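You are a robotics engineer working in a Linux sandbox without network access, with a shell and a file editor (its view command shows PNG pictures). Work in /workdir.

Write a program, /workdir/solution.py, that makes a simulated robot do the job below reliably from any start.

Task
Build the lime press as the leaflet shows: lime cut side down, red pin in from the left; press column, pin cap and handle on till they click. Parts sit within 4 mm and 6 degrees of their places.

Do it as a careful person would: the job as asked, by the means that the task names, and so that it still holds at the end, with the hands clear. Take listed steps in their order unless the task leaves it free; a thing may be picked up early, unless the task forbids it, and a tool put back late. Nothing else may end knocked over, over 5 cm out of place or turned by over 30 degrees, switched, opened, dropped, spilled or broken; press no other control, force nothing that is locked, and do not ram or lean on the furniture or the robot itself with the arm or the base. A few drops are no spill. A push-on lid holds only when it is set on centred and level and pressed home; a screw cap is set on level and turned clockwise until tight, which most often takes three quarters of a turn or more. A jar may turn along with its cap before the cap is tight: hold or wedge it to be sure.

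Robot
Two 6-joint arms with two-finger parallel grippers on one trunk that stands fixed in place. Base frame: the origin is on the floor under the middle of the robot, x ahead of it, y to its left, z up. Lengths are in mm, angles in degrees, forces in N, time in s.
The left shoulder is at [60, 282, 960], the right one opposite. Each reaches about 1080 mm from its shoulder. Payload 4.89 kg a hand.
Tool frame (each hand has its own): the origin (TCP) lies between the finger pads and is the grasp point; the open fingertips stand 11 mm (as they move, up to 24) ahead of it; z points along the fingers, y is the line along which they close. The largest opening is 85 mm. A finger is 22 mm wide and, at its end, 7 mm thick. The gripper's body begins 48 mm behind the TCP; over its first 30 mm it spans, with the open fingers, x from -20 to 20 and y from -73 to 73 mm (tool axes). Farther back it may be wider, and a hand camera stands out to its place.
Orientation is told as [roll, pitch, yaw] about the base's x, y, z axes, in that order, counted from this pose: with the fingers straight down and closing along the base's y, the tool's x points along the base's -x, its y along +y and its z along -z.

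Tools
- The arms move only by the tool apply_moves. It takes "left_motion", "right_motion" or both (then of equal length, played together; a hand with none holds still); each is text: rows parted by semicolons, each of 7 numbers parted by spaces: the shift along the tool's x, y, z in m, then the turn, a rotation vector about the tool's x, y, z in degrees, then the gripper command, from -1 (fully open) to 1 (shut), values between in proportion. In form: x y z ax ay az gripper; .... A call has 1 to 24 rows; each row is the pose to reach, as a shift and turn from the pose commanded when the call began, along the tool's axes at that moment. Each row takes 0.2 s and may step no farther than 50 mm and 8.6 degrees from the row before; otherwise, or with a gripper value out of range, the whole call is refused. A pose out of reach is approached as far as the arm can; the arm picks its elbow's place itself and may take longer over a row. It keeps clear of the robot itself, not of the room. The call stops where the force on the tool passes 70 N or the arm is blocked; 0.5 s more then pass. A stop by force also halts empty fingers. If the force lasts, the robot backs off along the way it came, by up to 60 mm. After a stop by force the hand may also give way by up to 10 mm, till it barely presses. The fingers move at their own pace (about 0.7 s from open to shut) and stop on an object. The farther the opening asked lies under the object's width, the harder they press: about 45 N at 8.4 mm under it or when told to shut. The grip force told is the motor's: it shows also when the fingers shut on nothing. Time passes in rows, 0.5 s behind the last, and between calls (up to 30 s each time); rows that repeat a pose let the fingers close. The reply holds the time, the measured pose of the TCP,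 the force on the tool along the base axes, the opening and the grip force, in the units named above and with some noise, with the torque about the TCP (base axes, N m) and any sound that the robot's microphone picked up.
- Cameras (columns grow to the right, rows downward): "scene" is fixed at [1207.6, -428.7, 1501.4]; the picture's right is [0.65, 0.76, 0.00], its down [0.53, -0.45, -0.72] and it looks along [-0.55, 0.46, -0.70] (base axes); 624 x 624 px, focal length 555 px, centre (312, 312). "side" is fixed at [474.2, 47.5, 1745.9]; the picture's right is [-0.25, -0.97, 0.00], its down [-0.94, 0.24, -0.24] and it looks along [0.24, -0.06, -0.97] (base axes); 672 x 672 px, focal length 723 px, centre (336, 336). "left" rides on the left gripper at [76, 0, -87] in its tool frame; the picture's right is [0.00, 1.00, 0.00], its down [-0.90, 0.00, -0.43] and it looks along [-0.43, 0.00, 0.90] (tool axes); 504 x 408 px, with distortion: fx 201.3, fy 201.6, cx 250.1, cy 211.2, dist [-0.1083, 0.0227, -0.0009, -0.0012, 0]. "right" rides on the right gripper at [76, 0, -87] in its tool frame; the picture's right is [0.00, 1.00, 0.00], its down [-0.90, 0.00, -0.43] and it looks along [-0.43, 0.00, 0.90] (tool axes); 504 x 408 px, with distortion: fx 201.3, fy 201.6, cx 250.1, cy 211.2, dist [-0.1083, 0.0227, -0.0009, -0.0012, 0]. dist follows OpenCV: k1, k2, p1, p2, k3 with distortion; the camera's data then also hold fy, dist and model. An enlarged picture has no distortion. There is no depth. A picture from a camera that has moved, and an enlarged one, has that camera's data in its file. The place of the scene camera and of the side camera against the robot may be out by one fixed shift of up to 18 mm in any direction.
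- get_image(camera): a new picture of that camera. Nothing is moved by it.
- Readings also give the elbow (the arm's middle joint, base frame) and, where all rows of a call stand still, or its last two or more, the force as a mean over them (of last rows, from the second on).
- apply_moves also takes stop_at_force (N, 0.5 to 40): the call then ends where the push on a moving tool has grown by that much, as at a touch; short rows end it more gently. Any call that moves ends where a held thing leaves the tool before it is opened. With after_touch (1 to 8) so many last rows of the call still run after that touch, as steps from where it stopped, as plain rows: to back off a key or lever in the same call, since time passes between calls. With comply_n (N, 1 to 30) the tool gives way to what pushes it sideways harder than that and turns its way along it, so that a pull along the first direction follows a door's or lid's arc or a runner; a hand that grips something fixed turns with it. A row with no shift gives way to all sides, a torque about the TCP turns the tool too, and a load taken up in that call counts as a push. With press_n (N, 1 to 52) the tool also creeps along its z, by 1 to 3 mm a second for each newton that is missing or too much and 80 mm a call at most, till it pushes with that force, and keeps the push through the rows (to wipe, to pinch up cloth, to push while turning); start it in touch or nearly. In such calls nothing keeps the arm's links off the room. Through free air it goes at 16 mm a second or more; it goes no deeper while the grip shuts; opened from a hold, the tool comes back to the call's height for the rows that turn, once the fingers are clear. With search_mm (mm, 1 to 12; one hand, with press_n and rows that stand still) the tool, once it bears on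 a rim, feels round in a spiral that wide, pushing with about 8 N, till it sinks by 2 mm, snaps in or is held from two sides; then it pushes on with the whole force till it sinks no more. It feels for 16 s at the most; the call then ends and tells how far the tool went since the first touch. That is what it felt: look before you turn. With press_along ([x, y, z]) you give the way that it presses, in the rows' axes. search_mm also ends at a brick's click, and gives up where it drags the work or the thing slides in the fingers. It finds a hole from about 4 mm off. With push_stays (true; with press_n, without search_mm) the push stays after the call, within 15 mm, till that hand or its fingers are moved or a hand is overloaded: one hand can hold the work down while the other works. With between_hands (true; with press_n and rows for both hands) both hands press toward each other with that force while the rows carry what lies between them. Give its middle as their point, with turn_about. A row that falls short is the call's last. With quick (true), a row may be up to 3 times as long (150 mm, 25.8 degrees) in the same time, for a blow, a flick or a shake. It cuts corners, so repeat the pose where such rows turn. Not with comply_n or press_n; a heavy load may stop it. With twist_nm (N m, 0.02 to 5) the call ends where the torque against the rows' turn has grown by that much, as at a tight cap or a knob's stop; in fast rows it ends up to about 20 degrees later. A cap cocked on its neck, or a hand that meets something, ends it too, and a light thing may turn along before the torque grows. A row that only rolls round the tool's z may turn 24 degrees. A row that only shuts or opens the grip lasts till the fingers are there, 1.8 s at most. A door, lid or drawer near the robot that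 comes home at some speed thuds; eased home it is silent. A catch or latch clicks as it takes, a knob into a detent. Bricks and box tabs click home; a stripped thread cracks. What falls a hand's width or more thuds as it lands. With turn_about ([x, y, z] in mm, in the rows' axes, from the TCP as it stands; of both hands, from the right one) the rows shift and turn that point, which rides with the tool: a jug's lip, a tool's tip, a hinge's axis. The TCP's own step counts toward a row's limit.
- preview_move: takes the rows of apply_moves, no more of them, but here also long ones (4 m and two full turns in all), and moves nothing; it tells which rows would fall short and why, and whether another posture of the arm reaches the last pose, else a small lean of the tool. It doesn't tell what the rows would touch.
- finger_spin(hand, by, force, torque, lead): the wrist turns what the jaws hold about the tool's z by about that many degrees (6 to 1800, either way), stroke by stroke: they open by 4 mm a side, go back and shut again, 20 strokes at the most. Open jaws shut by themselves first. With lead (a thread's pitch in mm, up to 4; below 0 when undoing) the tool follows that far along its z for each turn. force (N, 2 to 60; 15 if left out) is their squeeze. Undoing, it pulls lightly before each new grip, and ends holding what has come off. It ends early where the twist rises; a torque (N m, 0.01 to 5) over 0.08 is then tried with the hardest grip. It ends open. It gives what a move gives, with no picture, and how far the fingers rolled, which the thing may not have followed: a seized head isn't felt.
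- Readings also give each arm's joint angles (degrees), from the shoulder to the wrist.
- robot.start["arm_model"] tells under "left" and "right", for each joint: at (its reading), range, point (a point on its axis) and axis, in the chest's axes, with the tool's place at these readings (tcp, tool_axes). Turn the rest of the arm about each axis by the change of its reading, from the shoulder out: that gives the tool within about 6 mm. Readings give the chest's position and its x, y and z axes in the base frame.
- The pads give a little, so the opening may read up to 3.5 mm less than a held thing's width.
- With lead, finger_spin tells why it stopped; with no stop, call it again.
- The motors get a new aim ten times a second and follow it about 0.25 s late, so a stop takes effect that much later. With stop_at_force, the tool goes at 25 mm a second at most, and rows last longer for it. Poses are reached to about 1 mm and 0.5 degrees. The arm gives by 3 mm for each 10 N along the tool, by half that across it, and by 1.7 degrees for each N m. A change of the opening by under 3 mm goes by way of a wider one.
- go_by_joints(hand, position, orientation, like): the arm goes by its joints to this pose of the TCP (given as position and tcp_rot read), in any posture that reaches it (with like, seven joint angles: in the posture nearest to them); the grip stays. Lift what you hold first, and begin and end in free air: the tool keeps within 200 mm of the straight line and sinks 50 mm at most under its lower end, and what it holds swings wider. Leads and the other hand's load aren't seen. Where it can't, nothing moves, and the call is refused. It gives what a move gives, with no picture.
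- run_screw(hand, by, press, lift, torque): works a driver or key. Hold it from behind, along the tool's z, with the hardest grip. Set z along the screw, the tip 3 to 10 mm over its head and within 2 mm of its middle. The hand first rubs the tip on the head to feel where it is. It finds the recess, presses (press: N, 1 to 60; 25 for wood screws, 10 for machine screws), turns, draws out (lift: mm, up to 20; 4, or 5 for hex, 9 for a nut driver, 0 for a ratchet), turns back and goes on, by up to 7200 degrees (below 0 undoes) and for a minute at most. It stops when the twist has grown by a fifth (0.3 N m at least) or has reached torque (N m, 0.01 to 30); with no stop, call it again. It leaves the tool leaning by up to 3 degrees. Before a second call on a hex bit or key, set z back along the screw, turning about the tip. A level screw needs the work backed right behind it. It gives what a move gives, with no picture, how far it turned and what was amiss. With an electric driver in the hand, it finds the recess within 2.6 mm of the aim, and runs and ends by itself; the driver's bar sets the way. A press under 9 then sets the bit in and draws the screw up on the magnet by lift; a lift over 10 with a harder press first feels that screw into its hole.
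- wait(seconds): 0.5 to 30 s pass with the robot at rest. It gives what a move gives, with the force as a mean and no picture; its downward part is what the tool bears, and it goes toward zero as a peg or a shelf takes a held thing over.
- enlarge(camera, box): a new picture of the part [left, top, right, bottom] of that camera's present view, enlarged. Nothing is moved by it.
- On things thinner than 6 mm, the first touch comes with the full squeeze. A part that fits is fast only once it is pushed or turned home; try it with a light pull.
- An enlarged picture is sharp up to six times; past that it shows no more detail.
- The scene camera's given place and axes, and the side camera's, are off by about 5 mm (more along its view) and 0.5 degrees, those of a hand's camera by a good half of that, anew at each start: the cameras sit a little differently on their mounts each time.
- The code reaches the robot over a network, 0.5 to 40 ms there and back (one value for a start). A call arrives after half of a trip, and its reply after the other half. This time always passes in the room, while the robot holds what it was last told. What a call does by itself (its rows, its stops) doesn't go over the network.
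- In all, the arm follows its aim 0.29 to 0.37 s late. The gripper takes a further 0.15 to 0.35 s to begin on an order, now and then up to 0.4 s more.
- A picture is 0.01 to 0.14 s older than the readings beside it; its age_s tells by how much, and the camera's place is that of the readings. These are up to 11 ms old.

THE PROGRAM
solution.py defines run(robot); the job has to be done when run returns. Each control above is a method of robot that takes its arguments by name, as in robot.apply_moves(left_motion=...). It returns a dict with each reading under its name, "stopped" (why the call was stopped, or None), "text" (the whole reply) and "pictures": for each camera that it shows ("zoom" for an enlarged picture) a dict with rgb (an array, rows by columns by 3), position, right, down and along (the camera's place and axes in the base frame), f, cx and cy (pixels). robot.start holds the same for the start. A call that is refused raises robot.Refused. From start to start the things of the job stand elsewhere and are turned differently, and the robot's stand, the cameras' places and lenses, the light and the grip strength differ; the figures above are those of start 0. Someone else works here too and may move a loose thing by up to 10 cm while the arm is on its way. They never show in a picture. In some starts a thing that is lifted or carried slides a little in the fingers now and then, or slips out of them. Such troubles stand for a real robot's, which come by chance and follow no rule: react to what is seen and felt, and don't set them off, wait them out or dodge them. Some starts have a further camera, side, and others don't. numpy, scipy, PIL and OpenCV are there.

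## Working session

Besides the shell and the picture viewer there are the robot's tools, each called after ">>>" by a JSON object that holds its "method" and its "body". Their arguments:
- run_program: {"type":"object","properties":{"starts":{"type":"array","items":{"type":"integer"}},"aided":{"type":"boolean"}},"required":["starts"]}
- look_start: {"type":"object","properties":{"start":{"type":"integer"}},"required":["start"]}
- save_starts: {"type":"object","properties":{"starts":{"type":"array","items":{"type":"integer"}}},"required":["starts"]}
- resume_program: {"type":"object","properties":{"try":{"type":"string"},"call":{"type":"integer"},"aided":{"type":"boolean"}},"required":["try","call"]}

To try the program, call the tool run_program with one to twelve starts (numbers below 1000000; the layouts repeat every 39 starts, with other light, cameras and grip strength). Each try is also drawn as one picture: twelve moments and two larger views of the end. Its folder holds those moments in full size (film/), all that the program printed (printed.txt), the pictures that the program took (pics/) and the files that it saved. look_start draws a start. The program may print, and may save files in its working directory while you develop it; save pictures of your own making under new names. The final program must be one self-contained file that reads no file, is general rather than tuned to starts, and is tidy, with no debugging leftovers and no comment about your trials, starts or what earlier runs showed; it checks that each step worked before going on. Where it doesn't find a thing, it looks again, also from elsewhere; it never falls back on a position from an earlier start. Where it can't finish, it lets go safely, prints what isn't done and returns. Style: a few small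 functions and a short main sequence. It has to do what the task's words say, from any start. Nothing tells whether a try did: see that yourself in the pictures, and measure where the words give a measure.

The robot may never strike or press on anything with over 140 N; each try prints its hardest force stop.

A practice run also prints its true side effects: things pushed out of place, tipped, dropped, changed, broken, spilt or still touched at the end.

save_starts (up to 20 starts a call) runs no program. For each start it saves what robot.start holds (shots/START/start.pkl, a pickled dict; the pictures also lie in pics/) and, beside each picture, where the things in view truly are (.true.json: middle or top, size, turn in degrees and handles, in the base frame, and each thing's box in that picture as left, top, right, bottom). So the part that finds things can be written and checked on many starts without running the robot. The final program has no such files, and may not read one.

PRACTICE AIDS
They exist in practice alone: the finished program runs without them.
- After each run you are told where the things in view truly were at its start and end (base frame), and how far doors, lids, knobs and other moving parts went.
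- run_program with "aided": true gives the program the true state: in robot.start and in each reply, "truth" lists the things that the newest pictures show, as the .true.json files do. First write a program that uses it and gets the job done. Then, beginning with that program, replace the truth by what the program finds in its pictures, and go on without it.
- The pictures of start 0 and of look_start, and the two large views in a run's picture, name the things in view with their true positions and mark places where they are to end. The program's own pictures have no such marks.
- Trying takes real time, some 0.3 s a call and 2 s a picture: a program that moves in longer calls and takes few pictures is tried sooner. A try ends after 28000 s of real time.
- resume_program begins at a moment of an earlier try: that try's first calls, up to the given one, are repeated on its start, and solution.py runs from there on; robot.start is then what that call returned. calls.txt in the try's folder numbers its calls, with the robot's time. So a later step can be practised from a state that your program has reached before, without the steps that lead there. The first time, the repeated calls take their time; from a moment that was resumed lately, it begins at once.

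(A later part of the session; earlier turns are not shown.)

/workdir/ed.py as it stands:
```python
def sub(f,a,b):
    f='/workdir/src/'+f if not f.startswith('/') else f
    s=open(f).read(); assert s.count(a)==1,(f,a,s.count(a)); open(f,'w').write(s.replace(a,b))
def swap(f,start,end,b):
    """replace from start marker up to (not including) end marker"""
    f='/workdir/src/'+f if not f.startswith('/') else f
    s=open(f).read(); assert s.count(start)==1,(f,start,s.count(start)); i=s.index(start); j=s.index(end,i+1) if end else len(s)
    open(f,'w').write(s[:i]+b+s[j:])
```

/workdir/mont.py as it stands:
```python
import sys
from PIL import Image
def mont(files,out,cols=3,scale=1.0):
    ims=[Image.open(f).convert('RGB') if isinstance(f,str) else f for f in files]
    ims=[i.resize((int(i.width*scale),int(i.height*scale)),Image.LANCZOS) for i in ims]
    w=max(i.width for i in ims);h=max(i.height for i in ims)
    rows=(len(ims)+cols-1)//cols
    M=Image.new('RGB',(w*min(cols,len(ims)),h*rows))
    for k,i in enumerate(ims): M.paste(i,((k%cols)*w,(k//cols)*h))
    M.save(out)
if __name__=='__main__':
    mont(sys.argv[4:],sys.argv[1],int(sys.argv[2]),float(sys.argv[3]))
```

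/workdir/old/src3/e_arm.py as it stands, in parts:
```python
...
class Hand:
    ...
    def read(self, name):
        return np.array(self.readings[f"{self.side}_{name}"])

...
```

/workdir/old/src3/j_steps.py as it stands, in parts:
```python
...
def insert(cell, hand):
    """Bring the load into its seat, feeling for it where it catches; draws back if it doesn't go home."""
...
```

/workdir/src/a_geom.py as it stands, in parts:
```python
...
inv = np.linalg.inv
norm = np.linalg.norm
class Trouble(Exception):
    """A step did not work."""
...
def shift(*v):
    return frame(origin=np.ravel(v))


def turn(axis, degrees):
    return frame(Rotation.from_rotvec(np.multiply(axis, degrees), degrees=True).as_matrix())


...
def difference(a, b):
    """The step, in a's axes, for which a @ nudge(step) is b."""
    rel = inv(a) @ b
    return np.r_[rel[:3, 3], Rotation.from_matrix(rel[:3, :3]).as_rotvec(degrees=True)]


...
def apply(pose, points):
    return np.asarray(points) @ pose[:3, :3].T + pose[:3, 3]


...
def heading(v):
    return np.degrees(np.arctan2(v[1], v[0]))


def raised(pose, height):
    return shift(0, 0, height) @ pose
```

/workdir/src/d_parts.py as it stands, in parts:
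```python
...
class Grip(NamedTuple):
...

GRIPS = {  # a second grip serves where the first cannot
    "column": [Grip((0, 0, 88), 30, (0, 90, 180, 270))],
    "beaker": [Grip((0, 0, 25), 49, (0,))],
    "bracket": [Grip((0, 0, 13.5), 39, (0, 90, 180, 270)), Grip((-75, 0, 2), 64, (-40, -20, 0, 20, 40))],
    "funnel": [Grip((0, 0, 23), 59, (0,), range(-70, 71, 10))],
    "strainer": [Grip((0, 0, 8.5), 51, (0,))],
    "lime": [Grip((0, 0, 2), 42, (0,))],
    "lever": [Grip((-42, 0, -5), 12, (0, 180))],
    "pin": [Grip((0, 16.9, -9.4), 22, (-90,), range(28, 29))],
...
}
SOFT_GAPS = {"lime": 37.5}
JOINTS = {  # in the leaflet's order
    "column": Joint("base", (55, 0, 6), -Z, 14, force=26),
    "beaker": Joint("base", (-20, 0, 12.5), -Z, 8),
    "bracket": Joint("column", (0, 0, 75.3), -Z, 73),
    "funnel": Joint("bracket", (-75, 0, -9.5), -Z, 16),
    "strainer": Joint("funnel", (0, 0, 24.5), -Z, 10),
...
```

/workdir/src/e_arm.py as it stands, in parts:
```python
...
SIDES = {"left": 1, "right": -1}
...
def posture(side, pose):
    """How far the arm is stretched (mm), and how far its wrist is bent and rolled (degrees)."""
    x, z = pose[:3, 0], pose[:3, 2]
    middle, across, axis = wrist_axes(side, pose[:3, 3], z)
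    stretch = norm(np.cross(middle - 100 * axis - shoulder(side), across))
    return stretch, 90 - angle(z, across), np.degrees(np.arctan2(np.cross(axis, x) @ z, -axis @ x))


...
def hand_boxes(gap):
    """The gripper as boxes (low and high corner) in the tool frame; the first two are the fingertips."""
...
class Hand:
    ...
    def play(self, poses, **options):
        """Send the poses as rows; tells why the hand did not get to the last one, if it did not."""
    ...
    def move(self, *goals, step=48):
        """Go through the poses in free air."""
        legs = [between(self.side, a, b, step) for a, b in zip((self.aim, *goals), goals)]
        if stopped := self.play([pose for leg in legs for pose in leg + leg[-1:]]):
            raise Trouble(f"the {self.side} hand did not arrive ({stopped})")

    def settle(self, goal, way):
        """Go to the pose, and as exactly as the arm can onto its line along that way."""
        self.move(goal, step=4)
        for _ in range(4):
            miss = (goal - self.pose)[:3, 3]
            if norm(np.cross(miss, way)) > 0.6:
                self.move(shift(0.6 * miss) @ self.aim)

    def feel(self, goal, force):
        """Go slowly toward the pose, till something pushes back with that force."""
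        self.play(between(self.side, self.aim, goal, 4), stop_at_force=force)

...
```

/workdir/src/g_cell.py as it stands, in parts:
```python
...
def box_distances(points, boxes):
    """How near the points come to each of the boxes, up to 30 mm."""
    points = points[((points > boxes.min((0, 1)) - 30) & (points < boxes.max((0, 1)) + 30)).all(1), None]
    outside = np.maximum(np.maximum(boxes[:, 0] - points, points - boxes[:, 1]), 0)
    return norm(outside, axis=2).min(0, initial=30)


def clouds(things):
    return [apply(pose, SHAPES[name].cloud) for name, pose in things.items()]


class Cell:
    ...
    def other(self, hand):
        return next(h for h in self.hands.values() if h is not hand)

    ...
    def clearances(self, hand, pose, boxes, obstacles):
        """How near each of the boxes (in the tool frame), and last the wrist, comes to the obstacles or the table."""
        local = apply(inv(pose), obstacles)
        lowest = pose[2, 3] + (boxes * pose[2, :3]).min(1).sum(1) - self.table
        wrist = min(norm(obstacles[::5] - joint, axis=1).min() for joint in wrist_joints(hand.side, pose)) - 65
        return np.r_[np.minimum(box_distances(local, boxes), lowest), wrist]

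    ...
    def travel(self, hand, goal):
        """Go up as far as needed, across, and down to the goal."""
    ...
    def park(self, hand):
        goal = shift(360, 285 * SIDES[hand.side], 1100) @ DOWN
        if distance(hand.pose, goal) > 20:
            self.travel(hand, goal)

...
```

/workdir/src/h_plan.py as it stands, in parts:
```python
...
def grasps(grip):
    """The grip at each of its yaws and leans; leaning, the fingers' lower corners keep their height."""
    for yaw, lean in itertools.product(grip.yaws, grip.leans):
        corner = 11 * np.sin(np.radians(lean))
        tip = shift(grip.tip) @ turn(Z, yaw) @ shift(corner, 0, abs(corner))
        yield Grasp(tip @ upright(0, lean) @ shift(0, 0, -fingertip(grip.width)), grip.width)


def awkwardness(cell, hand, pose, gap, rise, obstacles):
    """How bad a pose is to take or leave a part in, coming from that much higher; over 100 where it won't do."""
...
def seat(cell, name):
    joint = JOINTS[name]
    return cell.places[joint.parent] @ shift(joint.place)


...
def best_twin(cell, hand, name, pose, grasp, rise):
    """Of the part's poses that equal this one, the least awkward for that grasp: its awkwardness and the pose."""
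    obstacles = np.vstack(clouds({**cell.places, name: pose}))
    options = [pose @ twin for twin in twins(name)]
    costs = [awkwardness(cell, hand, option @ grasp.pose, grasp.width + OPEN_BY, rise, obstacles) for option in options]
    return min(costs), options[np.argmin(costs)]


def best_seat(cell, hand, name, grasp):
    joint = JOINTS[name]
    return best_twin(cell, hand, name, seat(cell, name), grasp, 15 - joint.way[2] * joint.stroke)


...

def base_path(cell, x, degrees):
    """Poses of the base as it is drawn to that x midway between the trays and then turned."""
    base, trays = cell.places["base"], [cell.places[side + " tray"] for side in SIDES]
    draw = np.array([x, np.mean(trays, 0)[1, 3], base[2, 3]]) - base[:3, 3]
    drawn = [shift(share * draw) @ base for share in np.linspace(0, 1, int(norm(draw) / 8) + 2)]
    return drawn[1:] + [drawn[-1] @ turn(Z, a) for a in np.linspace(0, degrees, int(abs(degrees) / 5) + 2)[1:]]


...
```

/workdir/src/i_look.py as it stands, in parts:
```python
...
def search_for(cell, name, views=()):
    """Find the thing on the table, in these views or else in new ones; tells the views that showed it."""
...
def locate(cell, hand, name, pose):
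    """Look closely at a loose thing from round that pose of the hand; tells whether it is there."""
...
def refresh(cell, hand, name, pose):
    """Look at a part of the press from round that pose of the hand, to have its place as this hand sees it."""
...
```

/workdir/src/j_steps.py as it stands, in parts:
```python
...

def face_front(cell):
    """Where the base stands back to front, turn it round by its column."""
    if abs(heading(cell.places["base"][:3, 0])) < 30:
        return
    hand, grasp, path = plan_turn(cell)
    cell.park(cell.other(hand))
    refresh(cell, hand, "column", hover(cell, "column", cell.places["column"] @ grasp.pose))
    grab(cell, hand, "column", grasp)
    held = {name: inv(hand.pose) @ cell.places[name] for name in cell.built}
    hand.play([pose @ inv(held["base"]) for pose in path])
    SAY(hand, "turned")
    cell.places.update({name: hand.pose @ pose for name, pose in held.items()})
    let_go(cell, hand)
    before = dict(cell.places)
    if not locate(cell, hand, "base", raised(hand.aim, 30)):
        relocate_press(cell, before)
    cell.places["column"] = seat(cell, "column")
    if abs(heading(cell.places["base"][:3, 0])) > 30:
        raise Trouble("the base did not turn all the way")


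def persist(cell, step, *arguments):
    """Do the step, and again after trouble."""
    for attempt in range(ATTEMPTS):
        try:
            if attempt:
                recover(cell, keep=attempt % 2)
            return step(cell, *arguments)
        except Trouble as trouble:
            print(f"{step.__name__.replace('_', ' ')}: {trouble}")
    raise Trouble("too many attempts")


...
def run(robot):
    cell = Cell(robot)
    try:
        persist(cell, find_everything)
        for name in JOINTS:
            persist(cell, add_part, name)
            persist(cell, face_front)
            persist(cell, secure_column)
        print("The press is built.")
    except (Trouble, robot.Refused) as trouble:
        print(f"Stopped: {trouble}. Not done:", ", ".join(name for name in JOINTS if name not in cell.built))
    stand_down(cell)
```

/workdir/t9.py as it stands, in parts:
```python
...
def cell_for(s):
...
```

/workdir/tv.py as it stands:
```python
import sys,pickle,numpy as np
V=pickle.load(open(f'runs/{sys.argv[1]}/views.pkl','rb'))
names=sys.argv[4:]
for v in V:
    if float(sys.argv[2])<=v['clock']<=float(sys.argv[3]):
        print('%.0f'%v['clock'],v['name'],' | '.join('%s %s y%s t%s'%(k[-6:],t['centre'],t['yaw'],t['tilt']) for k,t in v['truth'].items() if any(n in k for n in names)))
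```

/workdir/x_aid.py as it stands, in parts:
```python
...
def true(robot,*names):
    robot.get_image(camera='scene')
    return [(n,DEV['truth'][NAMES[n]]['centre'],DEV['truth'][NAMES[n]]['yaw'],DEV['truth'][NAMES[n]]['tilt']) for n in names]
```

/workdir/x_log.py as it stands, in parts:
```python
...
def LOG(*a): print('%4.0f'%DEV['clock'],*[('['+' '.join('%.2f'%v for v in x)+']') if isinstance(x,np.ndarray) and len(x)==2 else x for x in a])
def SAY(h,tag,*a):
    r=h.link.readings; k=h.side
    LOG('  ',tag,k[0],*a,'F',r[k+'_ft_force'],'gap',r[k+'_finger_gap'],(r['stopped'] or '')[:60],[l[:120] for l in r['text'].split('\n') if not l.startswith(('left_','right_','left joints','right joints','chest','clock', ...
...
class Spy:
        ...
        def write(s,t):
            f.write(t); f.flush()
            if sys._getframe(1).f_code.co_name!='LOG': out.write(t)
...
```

```bash
cd /workdir && python3 tv.py 033_start7 84 130 column base | head -8; python3 sv.py 033_start27 160 195 3; cp v/sv.png v/a.png; python3 sv.py 033_start8 330 370 4; cp v/sv.png v/b.png;  python3 tv.py 033_start8 330 400 lever; python3 tv.py 033_start27 160 195 bracket; grep -v "vs truth\|find " runs/033_start3/log.txt | cut -c1-170 | sed -n 3,60p
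```

```text
85 column s base [673.0, -31.0, 749.0] y-102.0 t0 | column [807.0, 221.0, 812.0] y-90.0 t0
97 base s base [673.0, -31.0, 749.0] y-102.0 t0 | column [736.0, 5.0, 857.0] y-102.0 t1
98 base s base [672.0, -31.0, 749.0] y-102.0 t0 | column [721.0, -67.0, 821.0] y-102.0 t23
115 None s base [673.0, -34.0, 749.0] y-103.0 t0 | column [723.0, -63.0, 821.0] y-103.0 t15
115 None s base [673.0, -34.0, 749.0] y-103.0 t0 | column [723.0, -63.0, 821.0] y-103.0 t15
115 None s base [673.0, -34.0, 749.0] y-103.0 t0 | column [723.0, -63.0, 821.0] y-103.0 t15
115 None s base [673.0, -34.0, 749.0] y-103.0 t0 | column [723.0, -63.0, 821.0] y-103.0 t15
118 None s base [673.0, -34.0, 749.0] y-103.0 t0 | column [723.0, -63.0, 821.0] y-103.0 t15
5 (816, 1512, 3)
8 (648, 1600, 3)
331 lever  lever [801.0, -175.0, 759.0] y-90.0 t90 | handle [702.0, -235.0, 757.0] y-90.0 t90
332 lever  lever [801.0, -175.0, 759.0] y-90.0 t90 | handle [702.0, -235.0, 757.0] y-90.0 t90
344 column  lever [871.0, -90.0, 925.0] y-97.0 t90 | handle [702.0, -235.0, 757.0] y-90.0 t90
346 column  lever [857.0, -6.0, 925.0] y-97.0 t90 | handle [702.0, -235.0, 757.0] y-90.0 t90
349 lever  lever [849.0, -36.0, 908.0] y-97.0 t90 | handle [702.0, -235.0, 757.0] y-90.0 t90
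365 column  lever [858.0, -5.0, 923.0] y-98.0 t101 | handle [702.0, -235.0, 757.0] y-90.0 t90
366 column  lever [875.0, -92.0, 923.0] y-98.0 t101 | handle [702.0, -235.0, 757.0] y-90.0 t90
368 lever  lever [849.0, -37.0, 908.0] y-98.0 t101 | handle [702.0, -235.0, 757.0] y-90.0 t90
382 lever  lever [802.0, -174.0, 759.0] y-90.0 t90 | handle [702.0, -235.0, 757.0] y-90.0 t90
385 lever  lever [802.0, -174.0, 759.0] y-90.0 t90 | handle [702.0, -235.0, 757.0] y-90.0 t90
171 column racket [997.0, 19.0, 938.0] y-76.0 t16
174 column racket [953.0, -68.0, 932.0] y-76.0 t16
176 bracket racket [975.0, -25.0, 917.0] y-74.0 t10
189 bracket racket [977.0, 11.0, 784.0] y100.0 t91
190 bracket racket [977.0, 11.0, 784.0] y100.0 t91
  60 plan column left 1.7 tilt 10
  90   seen column [ 0.1  0.2  1.2  0.2 -0.1  0.3] [0.53 0.48]
  90 plan column left 1.7 tilt 10
  97    at l [-0.1  0.2 -0.9  0.   0.2  0.2] F [0.4, 0.7, -1.0] gap 43.2   #49
  99    shut l F [0.2, 0.1, 0.0] gap 30.0   #50
 104   seen base [ 0.4  0.1  0.5  0.  -0.  -0.2] [0.68 0.65]
 106   held column [-0.2  0.5  0.2  0.1 -0.1 -0.1] [-0.2  0.5  0.2  0.1 -0.1 -0.1] [0.50 0.51]
 110    feel l [-0.2 -0.1  0.9] F [-0.3, -0.7, -1.3] gap 30.0 stopped in row 4 (left hand): the force on the tool changed   #59
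 112    press 8 l [-0.5  0.4 -0.1] F [-1.8, -1.3, 3.4] gap 30.0  ['heard: snap'] #60
 113    press 2 l [-0.7  0.4 -0.1] F [1.6, -3.1, -0.4] gap 30.0   #61
 128   seen column [-1.1 -0.  -0.8  0.   0.   0.2] [0.50 0.36]
 133    at r [ 0.9  0.7  0.2  0.  -0.1  0. ] F [0.3, -0.5, 0.0] gap 43.6   #71
 135    shut r F [-0.5, 0.8, 0.0] gap 29.9   #72
 140    ! heard: pop #73
 142    ! DROP at [785.5, 16.6, 860.7] 0.0
 142    ! stopped in row 9 (right hand): the held thing left the tool; the commanded pose is now the measured one #76
 142    turned r F [-0.5, -1.1, -0.2] gap 0.0 stopped in row 9 (right hand): the held thing left the tool;  #76
 151   seen base [ 9.2 -4.3 -1.7  2.1 -0.2 53.5] [0.34 0.29]
face front: the base did not turn all the way
 167   seen column [ 0.7  0.2 -0.1  0.   0.  -0.1] [0.16 0.11]
face front: the column was not where it had been
 196   seen column [ 0.3 -0.6  2.1  0.   0.  -0.2] [0.50 0.47]
 203    at l [-0.5 -0.2 -0.4  0.2  0.1  0.1] F [-1.0, 0.1, 0.7] gap 43.3   #120
 204    shut l F [0.2, 0.0, 0.8] gap 29.5   #121
 208    ! DROP at [771.1, 16.7, 861.8] 0.0
 208    ! stopped in row 16 (left hand): the held thing left the tool; the commanded pose is now the measured one #124
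 208    turned l F [-0.8, -0.5, -0.1] gap 0.0 stopped in row 16 (left hand): the held thing left the tool;  #124
 217   seen base [ 8.  -8.1 -1.3  2.  -0.1 41.1] [0.19 0.12]
face front: the base did not turn all the way
 249   seen column [ 0.7 -0.9  1.6  0.   0.   0.5] [0.52 0.51]
 255    at l [ 0.3  0.5  0.8 -0.1 -0.2  0. ] F [-0.1, 0.2, 0.0] gap 42.8   #161
 256    shut l F [1.1, -0.4, -0.2] gap 29.9   #162
 263    ! DROP at [808.4, -19.4, 856.9] 0.2
 263    ! stopped in row 4 (left hand): the held thing left the tool; the commanded pose is now the measured one #166
 263    turned l F [-0.5, 0.6, -0.5] gap 0.2 stopped in row 4 (left hand): the held thing left the tool;   #166
 272   seen base [12.2 -4.4  1.8 -1.1 -0.3 49.7] [0.27 0.23]
face front: the base did not turn all the way
 305   seen column [ 0.6 -1.7  0.5 -0.   0.1 -0.1] [0.46 0.41]
 310    at r [-0.3 -0.2 -0.2 -0.2 -0.2  0.1] F [-0.4, 0.2, 0.8] gap 43.0   #204
 312    shut r F [0.2, 0.4, -0.2] gap 31.1   #205
 315    turned r F [1.9, 2.4, 0.2] gap 31.6   #206
 322   seen base [ 1.5 -5.5 -0.2 -0.3  0.5  4.4] [0.61 0.61]
 332    touching r [ 2.8  0.1 11.2  0.1  0.2 -0.2] F [0.0, -0.3, 0.4] gap 14.3 stopped in row 5 (right hand): the force on the tool changed ['heard: snap'] #215
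 334    secured r F [-5.0, -2.4, 22.0] gap 14.7   #216
 337 plan beaker right 5.4 tilt 30
 343   seen beaker [-1.8 -1.5 -1.5 -0.6  0.5  0. ] [0.56 0.45]
 343 plan beaker right 5.4 tilt 29
 349    at r [ 0.1  0.4  0.3  0.1 -0.2  0.3] F [0.8, 0.4, 0.8] gap 61.9   #225
 351    shut r F [-0.8, 0.0, 0.9] gap 49.4   #226
 359   seen base [-0.  -0.2 -0.1 -0.  -0.  -0.2] [0.54 0.34]
 362   held beaker [ 0.1 -0.5  0.1 -0.1 -0.2  0.1] [ 0.1 -0.6  0.1 -0.4 -0.4  0.2] [0.65 0.72]
 367    feel r [0.3 0.3 0.9] F [0.0, 0.1, 1.1] gap 49.4 stopped in row 3 (right hand): the force on the tool changed  #237
 369    press 2 r [0.3 0.3 0.8] F [-0.5, 0.3, 1.9] gap 49.4   #238
 375   seen beaker [-0.  -0.2  0.6 -0.3 -0.1  0. ] [0.55 0.52]
 375 plan bracket left 1.6 tilt 10
 384   seen bracket [ 2.5  6.2  1.8  0.4  0.1 -1.9] [0.53 0.51]
 384 plan bracket left 1.6 tilt 10
 390    at l [ 0.6  0.4 -0.2 -0.2 -0.  -0.1] F [-0.3, 0.2, -0.2] gap 52.6   #252
```

View /workdir/v/a.png

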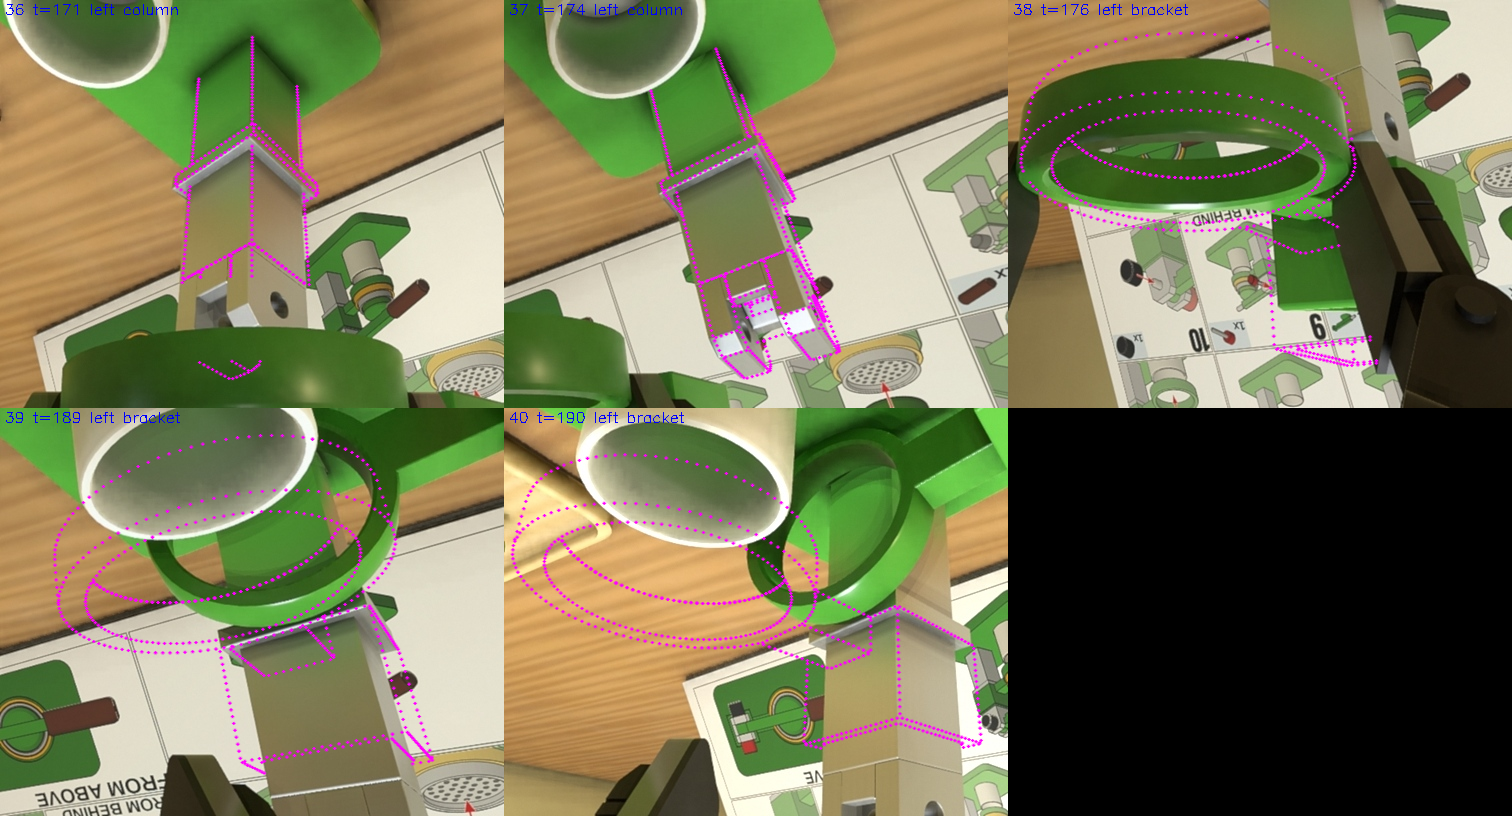

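View /workdir/v/b.png

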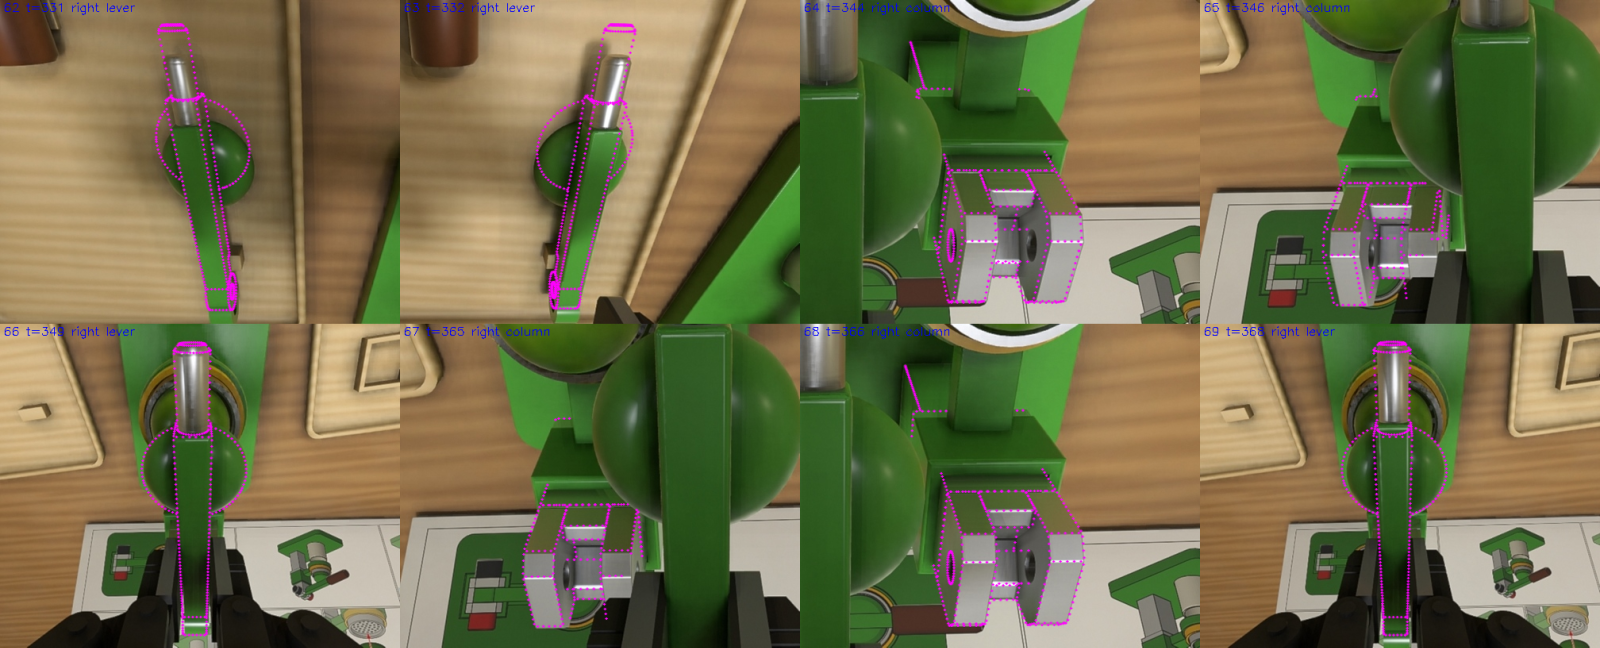

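```bash
cd /workdir && cat t9.py dev.py sv.py; ls shots | wc -l; python3 - <<'EOF'
import json,glob
for s in range(39):
    T={}
    for f in glob.glob(f'shots/{s}/pics/*.true.json')+glob.glob(f'shots/{s}/*.true.json'):
        d=json.load(open(f)); d=d if isinstance(d,list) else d.get('things',d)
        for t in d: T[t['name']]=t
    if 'press base' not in T: print(s,'no'); continue
    b=T['press base']; h=(b['yaw']+90+180)%360-180
    if abs(h)>30 or b['centre'][0]>840:
        import numpy as np
        near=[(k.split()[-1] if 'lime' not in k else 'lime',[int(v) for v in np.subtract(t['centre'],b['centre'])[:2]]) for k,t in T.items() if k!='press base' and 'tray' not in k and abs(t['centre'][1]-b['centre'][1])<135 and t['foot_top_z'][0]<743]
        print(s,b['centre'][:2],h,near)
EOF
```

```text
from dev import *
import dev,tr,time,sys
dev.LOG=lambda *a:None
class R: start={}
def cell_for(s):
    T=tr.truth(s); P=from_truth(T)
    if 'left tray' not in P:
        P['left tray']=shift(P['bracket'][:3,3]*(1,1,0)+(862-857.5,-40,740))
    L=P['left tray']; 
    P['right tray']=shift(0,-390,0)@L
    P.setdefault('pin',L@shift(-60,-35,16)); P.setdefault('cap',L@shift(-88,-337,16)); P.setdefault('handle',L@shift(-25,-395,17)); P.setdefault('lever',L@shift(96,-335,23.5))
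    if 'funnel' in P:
        t=T[NAMES['funnel']]; P['funnel']=P['funnel']@shift(0,0,16)@turn(Z,{8: 330, 10: 90, 12: 0, 14: 180, 17: 330, 19: 0, 23: 90, 24: 15, 30: 0, 31: 0, 32: 15, 33: 0, 36: 15, 37: 0}.get(s,0))@turn(Y,t['tilt'])@shift(0,0,-16)
    c=Cell(R); c.places=P; c.table=740
    for h in c.hands.values():
        h.wall=L[1,3]-195-600; h.readings.update({h.side+'_position':[360,285*SIDES[h.side],1100],h.side+'_tcp_rot':[0,0,0],h.side+'_finger_gap':85})
    return c
def test(s):
    c=cell_for(s); out='%2d '%s; t0=time.time()
    for n in JOINTS:
        if n not in c.places: out+=f' {n}:?'
        else:
            try:
                h,g=plan_pick(c,n); a=best_twin(c,h,n,c.places[n],g,45); b=best_seat(c,h,n,g)
                out+=f' {n[:3]} {h.side[0]}{angle((a[1]@g.pose)[:3,2],-Z):2.0f}/{angle((b[1]@g.pose)[:3,2],-Z):2.0f} {a[0]:3.0f}+{b[0]:<2.0f}'
            except Trouble as e: out+=f' {n.upper():>9s} FAILS  '
        c.places[n]=seat(c,n)
        if n=='column' and abs(heading(c.places['base'][:3,0]))>60:
            c.built.append(n); h,g,path=plan_turn(c); out+=f' TURN {h.side[0]} {(path[-1]-c.places["base"])[:2,3].round()} {len(path)}'; c.places['base']=path[-1]; c.places['column']=seat(c,n)
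    return out+f' {time.time()-t0:.0f}s'
if __name__=='__main__':
    from multiprocessing import Pool
    for o in Pool(2).imap(test,[int(a) for a in sys.argv[1:]] or range(39)): print(o)
import glob, json, pickle, os
from PIL import Image
def load_src(names=None):
    G=globals()
    for f in sorted(glob.glob('/workdir/src/*.py')):
        if names is None or os.path.basename(f)[0] in names: exec(compile(open(f).read(),f,'exec'),G)
LOG=print
load_src()
np.set_printoptions(precision=2,suppress=True,linewidth=160)
def pic(path):
    p=json.load(open(path[:-4]+'.json')); p['rgb']=np.array(Image.open(path).convert('RGB')); return p
def draw(view,items,k=2,crop=None):
    im=cv2.resize(view.rgb,None,fx=k,fy=k,interpolation=cv2.INTER_CUBIC)
    allp=[]
    for shape,pose in items:
        _,px,_=view.outline(shape,pose); allp.append(px)
        for u in (px+.5)*k-.5: cv2.circle(im,(int(round(u[0]*8)),int(round(u[1]*8))),8,(255,0,255),-1,cv2.LINE_AA,3)
    im=Image.fromarray(im)
    if crop is not None and len(np.vstack(allp)):
        a=np.vstack(allp)*k; im=im.crop((*(a.min(0)-crop).astype(int),*(a.max(0)+crop).astype(int)))
    return im
from mont import mont
def show(p): return np.r_[p[:3,3],Rotation.from_matrix(p[:3,:3]).as_euler('xyz',degrees=True)]
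def ortho(view,origin,u,v,ur,vr,k=8,grid=5):
    us=np.arange(ur[0],ur[1],1/k); vs=np.arange(vr[1],vr[0],-1/k)
    P=np.asarray(origin)+us[None,:,None]*np.asarray(u)+vs[:,None,None]*np.asarray(v)
    im=sample(view.rgb,view.project(P)).copy(); ov=im.copy()
    for a in range(int(np.ceil(ur[0]/grid))*grid,int(ur[1]),grid):
        x=int(round((a-ur[0])*k)); cv2.line(ov,(x,0),(x,len(vs)),(0,255,255),1)
        if a%(2*grid)==0: cv2.putText(im,str(a),(x+1,10),0,.36,(255,0,0),1);cv2.putText(ov,str(a),(x+1,10),0,.36,(255,0,0),1)
    for a in range(int(np.ceil(vr[0]/grid))*grid,int(vr[1]),grid):
        y=int(round((vr[1]-a)*k)); cv2.line(ov,(0,y),(len(us),y),(0,255,255),1)
        if a%(2*grid)==0: cv2.putText(im,str(a),(0,y-2),0,.36,(255,0,0),1);cv2.putText(ov,str(a),(0,y-2),0,.36,(255,0,0),1)
    return Image.fromarray(cv2.addWeighted(im,.7,ov,.3,0))
def survey(path):
    log,T=pickle.load(open(path+'/survey.pkl','rb'))
    return [(side,tag,{**p,'rgb':cv2.imdecode(p['rgb'],1)},pose) for side,tag,p,pose in log],T
NAMES={'base':'press base','column':'press column','beaker':'juice beaker','bracket':'ring bracket','funnel':'press funnel','strainer':'press strainer','lime':'key lime half','lever':'press lever','pin':'pivot pin','cap':'pin cap','handle':'lever handle','left tray':'left press parts tray','right tray':'right press parts tray','leaflet':'lime press leaflet'}
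def from_truth(T):
    P={}
    for n,k in NAMES.items():
        if k not in T: continue
        t=T[k]; c=np.array(t['centre'],float); foot=t['foot_top_z'][0]; R=turn(Z,t['yaw']+90)
        if n in('pin','cap','handle','lever'):
            if n in('pin','cap'): R=turn(Z,t['yaw']-90)
            P[n]=shift(c)@R@shift({'pin':(0,14,0),'cap':(0,8,0),'handle':(35,0,0),'lever':(57,0,4.5)}[n])
        elif n=='funnel': P[n]=shift(c[0],c[1],c[2]-16)
        else: P[n]=shift(c[0],c[1],745 if foot>743 else 740)@R@shift(43.5*(n=='bracket'),0,0)
    return P
SURVEYS=sorted(glob.glob('/workdir/runs/02[67]_start*'))
"""show logged views: sv.py run t0 t1 [scale]"""
import sys
from dev import *
def load_views(run):
    return pickle.load(open(f'/workdir/runs/{run}/views.pkl','rb'))
def rebuild(v,name='same'):
    name=v['name'] if name=='same' else name
    p={**v['pic'],'rgb':cv2.imdecode(v['pic']['rgb'],1)[...,::-1].copy()}
    view=View(v['side'],p,v['mounts'])
    other='left' if v['side']=='right' else 'right'
    bodies=[(hand_shape(round(v['hands'][other][1])),v['hands'][other][0])]+[(SHAPES[n],q) for n,q in v['things'].items() if name and n!=name]
    screens=[apply(q,s.triangles) for s,q in bodies if view.covers(view.project(apply(q,s.cloud))).any()]
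    hp,g=v['hands'][v['side']]
    view.screens=np.concatenate([apply(hp,hand_shape(round(g)).triangles[:FINGER_TRIANGLES]),*screens])
    return view
if __name__=='__main__':
    V=load_views(sys.argv[1]); t0,t1=map(float,sys.argv[2:4]); ims=[]
    for i,v in enumerate(V):
        if t0<=v['clock']<=t1:
            view=rebuild(v)
            im=draw(view,[(SHAPES[v['name']],v['things'][v['name']])] if v['name'] else [],k=1)
            a=np.array(im); cv2.putText(a,'%d t=%.0f %s %s'%(i,v['clock'],v['side'],v['name']),(4,14),0,.5,(0,0,255),1)
            ims.append(a)
    cols=int(sys.argv[4]) if len(sys.argv)>4 else 3
    h=max(a.shape[0] for a in ims); w=max(a.shape[1] for a in ims)
    rows=(len(ims)+cols-1)//cols
    M=np.zeros((rows*h,cols*w,3),np.uint8)
    for i,a in enumerate(ims): M[i//cols*h:i//cols*h+a.shape[0],i%cols*w:i%cols*w+a.shape[1]]=a
    s=min(1,1600/M.shape[1]); M=cv2.resize(M,None,fx=s,fy=s,interpolation=cv2.INTER_AREA)
    Image.fromarray(M).save('v/sv.png'); print(len(ims),M.shape)
40
1 [762.0, -88.0] 166.0 [('strainer', [-144, -2])]
3 [874.0, -32.0] 165.0 [('funnel', [153, 83]), ('column', [-136, 46])]
4 [893.0, -33.0] -3.0 [('funnel', [10, 119])]
5 [858.0, 15.0] 15.0 [('column', [-142, -39])]
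8 [849.0, -37.0] -8.0 [('strainer', [71, -117]), ('column', [-181, -21])]
11 [743.0, -34.0] -159.0 []
12 [889.0, -24.0] 4.0 [('funnel', [135, 120])]
19 [851.0, 14.0] 163.0 []
22 [682.0, -37.0] 171.0 [('column', [-131, 37])]
27 [963.0, -28.0] 13.0 [('funnel', [-162, 41]), ('strainer', [-222, -66])]
30 [559.0, -82.0] -168.0 [('funnel', [210, 91])]
31 [805.0, -80.0] 179.0 []
32 [706.0, 10.0] -177.0 [('column', [66, 121]), ('lime', [230, 44])]
33 [851.0, -85.0] -11.0 [('beaker', [177, -64])]
```

```bash
cd /workdir && cat > /tmp/p.py <<'EOF'
from ed import *
sub('d_parts.py','''GRIPS = {  # a second grip serves where the first cannot
    "column": [Grip((0, 0, 88), 30, (0, 90, 180, 270))],
    "beaker": [Grip((0, 0, 25), 49, (0,))],
    "bracket": [Grip((0, 0, 13.5), 39, (0, 90, 180, 270)), Grip((-75, 0, 2), 64, (-40, -20, 0, 20, 40))],
''','''GRIPS = {  # a second grip serves where the first cannot
    "column": [Grip((0, 0, 88), 30, (0, 90, 180, 270))],
    "beaker": [Grip((0, 0, 25), 49, (0,))],
    "bracket": [Grip((0, 0, 13.5), 39, (0, 90, 180, 270), range(-60, 61, 10))],
''')
sub('d_parts.py','Grip((-42, 0, -5), 12','Grip((-32, 0, -5), 12')
sub('d_parts.py','SOFT_GAPS = ','''SPANNER = Grip((16, 0, 13), 85, (90, -90), range(1))  # a finger in each of the base's two hollows
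SOFT_GAPS = ''')
swap('h_plan.py','def base_path(',None,'''def base_path(base, middle, degrees):
    """Poses of the base as it is drawn to that middle and then turned."""
    draw = np.r_[middle - base[:2, 3], 0]
    drawn = [shift(share * draw) @ base for share in np.linspace(0, 1, int(norm(draw) / 8) + 2)]
    return drawn + [drawn[-1] @ turn(Z, a) for a in np.linspace(0, degrees, int(abs(degrees) / 4) + 2)[1:]]


def plan_slide(cell):
    """The hand, its grasp and the base's path that bring the bare base within easy reach, its front to the robot."""
    base, options = cell.places["base"], []
    y = np.mean([cell.places[side + " tray"][1, 3] for side in SIDES])
    obstacles = np.vstack(clouds({n: pose for n, pose in cell.places.items() if n != "base" and "tray" not in n}))
    outline = np.array([[(-a, -b, 0), (a, b, 20)] for a, b in ((71, 55), (81, 51), (85, 41))])
    for draw, degrees in itertools.product(range(-150, 46, 15), np.array([-360, 0, 360]) - heading(base[:3, 0])):
        path = base_path(base, (base[0, 3] + draw, y), degrees)
        room = min(box_distances(apply(inv(pose), obstacles), outline).min() for pose in path[1::2])
        cost = abs(draw) / 150 + max(0, path[-1][0, 3] - 800) / 60 + max(0, 12 - room)
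        for hand, grasp in itertools.product(cell.hands.values(), grasps(SPANNER)):
            poses = [pose @ grasp.pose for pose in path[::3] + path[-1:]]
            rolls = [posture(hand.side, pose)[2] for pose in poses]
            if abs(degrees) < 240 and abs(np.diff(rolls)).max() < 90:
                strain = max(awkwardness(cell, hand, pose, grasp.width, 45, obstacles) for pose in poses)
                options.append((cost + strain / 2, hand, grasp, path))
    cost, *plan = min(options, key=lambda option: option[0], default=(np.inf,))
    if cost > 40:
        raise Trouble("no hand can slide the base")
    LOG("slide", round(cost, 1), plan[0].side, (plan[2][-1] - base)[:2, 3], len(plan[2]))
    return plan
''')
swap('j_steps.py','def face_front(','def persist(','''def slide_base(cell):
    hand, grasp, path = plan_slide(cell)
    cell.park(cell.other(hand))
    refresh(cell, hand, "base", raised(path[0] @ grasp.pose, 70))
    goal = cell.places["base"] @ grasp.pose
    hand.asked_gap = grasp.width
    cell.travel(hand, raised(goal, 30))
    hand.settle(raised(goal, 10), Z)
    hand.feel(raised(hand.aim, -12), 4)
    SAY(hand, "in base", difference(goal, hand.pose))
    if (hand.pose - goal)[2, 3] > 2:
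        raise Trouble("the fingers missed the base's hollows")
    poses = [pose @ inv(path[0]) @ raised(hand.pose, 0.5) for pose in path]
    hand.play(poses + poses[-1:] * 2)
    SAY(hand, "slid")
    hand.play(poses[-2:-1])
    cell.places["base"] = hand.pose @ inv(grasp.pose)
    hand.move(raised(hand.aim, 40), step=10)
    if not locate(cell, hand, "base", raised(hand.aim, 40)):
        search_for(cell, "base")


def face_front(cell):
    """Where the base stands back to front or far off, slide it so that the hands get at all its joints."""
    if abs(heading(cell.places["base"][:3, 0])) > 30 or cell.places["base"][0, 3] > 845:
        slide_base(cell)
    if abs(heading(cell.places["base"][:3, 0])) > 30:
        raise Trouble("the base did not turn all the way")


''')
sub('j_steps.py','''        for name in JOINTS:
            persist(cell, add_part, name)
            persist(cell, face_front)
''','''        persist(cell, face_front)
        for name in JOINTS:
            persist(cell, add_part, name)
''')
EOF
python3 /tmp/p.py 2>&1 || PYTHONPATH=. python3 /tmp/p.py; python3 - <<'EOF'
s=open('/workdir/t9.py').read()
s=s.replace("class R: start={}","class R: start={k:v for s in SIDES for k,v in {s+'_position':[360,285*SIDES[s],1100],s+'_tcp_rot':[0,0,0],s+'_finger_gap':85}.items()}")
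a=s.index("; h.readings.update"); s=s[:a]+s[s.index("\n",a):]
a=s.index("        if n=='column' and abs"); s=s[:a]+s[s.index("    return out+f' {time"):]
s=s.replace("    for n in JOINTS:\n","""    b=c.places['base']
    if abs(heading(b[:3,0]))>30 or b[0,3]>845:
        try: h,g,path=plan_slide(c); out+=f' SLIDE {h.side[0]} {(path[-1]-b)[:2,3].round()} {len(path)}'; c.places['base']=path[-1]
        except Trouble: out+=' NO SLIDE'
    for n in JOINTS:
""")
open('/workdir/t9.py','w').write(s)
EOF
python3 t9.py 1 3 4 5 8 11 12 19 22 27 30 31 32 33
```

```text
 1  SLIDE r [0. 3.] 44 col l20/20   2+1  bea r20/20   1+1  bra l10/10   0+3  fun l 0/ 0   0+0  str r 0/ 0   0+0  lim r 0/ 0   0+1  lev r 0/ 0   0+0  pin l28/28   3+2  cap r28/28   3+2  han r 0/ 0   0+0  28s
 3  NO SLIDE col l10/10   1+1  bea r40/40   4+5  bra l10/10   1+2     FUNNEL FAILS   str r10/10   0+1  lim r30/30   3+3      LEVER FAILS   pin l28/31   3+4  cap r28/51   3+9  han r10/31   0+4  15s
 4  NO SLIDE col l40/40   5+5  bea r20/20   1+1  bra l40/40   4+5  fun l13/20   1+1  str r10/10   0+1  lim r10/10   0+2  lev r20/20   1+2  pin l28/31   3+4  cap r28/31   3+3  han r 0/ 0   0+1  13s
 5  NO SLIDE col l20/20   1+2  bea r20/20   1+1  bra l20/20   1+2  fun l10/10   0+0  str r10/10   1+0  lim r10/10   0+1  lev r20/20   1+1  pin l28/28   3+3  cap r28/31   3+4  han r 0/ 0   0+0  16s
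 8  SLIDE r [-45.   2.] 10 col r10/10   1+1  bea r20/20   1+1  bra l20/20   1+1  fun l 7/40   1+4  str r10/10   0+0  lim r 0/ 0   0+1  lev r10/10   0+0  pin l28/28   3+3  cap r28/28   3+2  han r 0/ 0   0+0  17s
11  SLIDE r [ 0. -1.] 42 col l20/20   2+2  bea r20/20   1+1  bra l10/10   0+1  fun l 0/ 0   0+0  str r10/10   0+0  lim r10/10   0+1  lev r10/10   0+0  pin l28/28   3+2  cap r28/28   3+2  han r 0/ 0   0+0  19s
12  NO SLIDE col l30/30   2+3  bea r30/30   3+2  bra l30/30   2+3  fun l39/70   5+12 str r10/10   0+1  lim r10/10   1+2  lev r20/20   1+2  pin l28/31   3+4  cap r28/31   3+4  han r 0/ 0   0+0  11s
19  SLIDE l [-60.   1.] 59 col l10/10   1+1  bea r20/20   1+1  bra l10/10   0+1  fun l27/60   3+9  str r10/10   0+0  lim r20/20   2+2  lev r10/10   1+0  pin l28/28   3+2  cap r28/28   3+2  han r 0/ 0   0+0  15s
22  SLIDE l [15.  2.] 46 col r 0/ 0   1+1  bea r20/20   1+1  bra l 0/ 0   0+1  fun l 0/ 0   0+0  str r 0/ 0   0+0  lim r10/10   0+1  lev r 0/ 0   0+0  pin l28/28   3+2  cap r28/28   3+2  han r 0/ 0   0+0  26s
27  NO SLIDE col r40/40   4+5  bea r20/20   1+2    BRACKET FAILS   fun r20/20   1+2  str r20/20   1+2  lim r20/20   1+3  lev r40/40   4+5  pin l28/40   3+6  cap r28/51   3+8  han r10/10   0+1  14s
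30  SLIDE r [ 0. -3.] 44 col r 0/ 0   1+1  bea r20/20   1+1  bra l 0/ 0   1+1  fun l15/20   1+1  str r 0/ 0   0+0  lim r 0/ 0   0+1  lev r 0/ 0   0+0  pin l28/28   3+2  cap r28/28   3+2  han r 0/ 0   0+0  27s
31  SLIDE r [ 0. -5.] 47 col l20/20   1+2  bea r20/20   1+1  bra l20/20   1+2  fun l17/50   2+6  str r 0/ 0   0+0  lim r 0/ 0   0+1  lev r 0/ 0   0+0  pin l28/31   3+3  cap r28/28   3+2  han r 0/ 0   0+0  17s
32  SLIDE r [0. 5.] 47 col l 0/ 0   1+1  bea r10/10   0+2  bra l 0/ 0   0+1  fun l 6/10   0+0  str r 0/ 0   0+0  lim r10/10   0+1  lev r 0/ 0   0+0  pin l28/28   3+2  cap r28/28   3+2  han r 0/ 0   0+0  28s
33  SLIDE r [-60.   0.] 12 col l20/20   1+2  bea r30/30   3+2  bra l20/20   1+2  fun l37/70   7+12 str r 0/ 0   0+0  lim r 0/ 0   0+1  lev r10/10   0+0  pin l28/31   3+3  cap r28/28   3+2  han r 0/ 0   0+0  13s
```

```bash
cd /workdir && cat > /tmp/q.py <<'EOF'
import sys; sys.path.insert(0,'/workdir')
from t9 import *
c=cell_for(27)
for n in ('column','beaker'): c.places[n]=seat(c,n)
for h in c.hands.values():
  for (y,l),g in zip(itertools.product(GRIPS['bracket'][0].yaws,GRIPS['bracket'][0].leans),grasps(GRIPS['bracket'][0])):
    p=c.places['bracket']@g.pose; s=seat(c,'bracket')@g.pose
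    st=posture(h.side,raised(s,88))
    if st[0]<830:
        ob=np.vstack(clouds(c.places)); 
        print(h.side,y,l,np.round(st),np.round(posture(h.side,p)),round(best_twin(c,h,'bracket',c.places['bracket'],g,45)[0],1),round(best_seat(c,h,'bracket',g)[0],1),c.clearances(h,p,hand_boxes(52),ob).round())
EOF
python3 /tmp/q.py
```

```text
left 0 50 [826.  27.  25.] [572.   6.   5.] 117.4 inf [  7.   7.   7.   7.  18.  18.  30.  30.  30.   0. 105.]
left 0 60 [818.  32.  21.] [572.   7.   4.] 136.0 inf [  7.   7.   7.   7.  17.  14.  20.  26.  30. -11.  91.]
left 180 -60 [ 818.   32. -159.] [ 572.    7. -176.] inf inf [ 7.  7.  7.  7. 14. 17. 20. 26.  8. 30. 91.]
left 180 -50 [ 826.   27. -155.] [ 572.    6. -175.] inf inf [  7.   7.   7.   7.  18.  18.  30.  30.  27.  30. 105.]
right 0 40 [799.  -2.  -2.] [796. -22. -29.] inf inf [ 7.  7.  7.  7. 19. 19. 30. 30. 30. 20. 95.]
right 0 50 [775.  -2.  -2.] [787. -27. -26.] 121.6 8.2 [ 7.  7.  7.  7. 18. 18. 30. 30. 30.  0. 61.]
right 0 60 [762.  -3.  -2.] [790. -32. -21.] 140.3 20.7 [  7.   7.   7.   7.  17.  14.  20.  26.  30. -11.  26.]
right 180 -60 [762.  -3. 178.] [790. -32. 159.] inf inf [ 7.  7.  7.  7. 14. 17. 20. 26.  8. 30. 26.]
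right 180 -50 [775.  -2. 178.] [787. -27. 154.] 12.1 inf [ 7.  7.  7.  7. 18. 18. 30. 30. 27. 30. 61.]
right 180 -40 [799.  -2. 178.] [796. -22. 151.] inf inf [ 7.  7.  7.  7. 19. 19. 30. 30. 30. 30. 95.]
```

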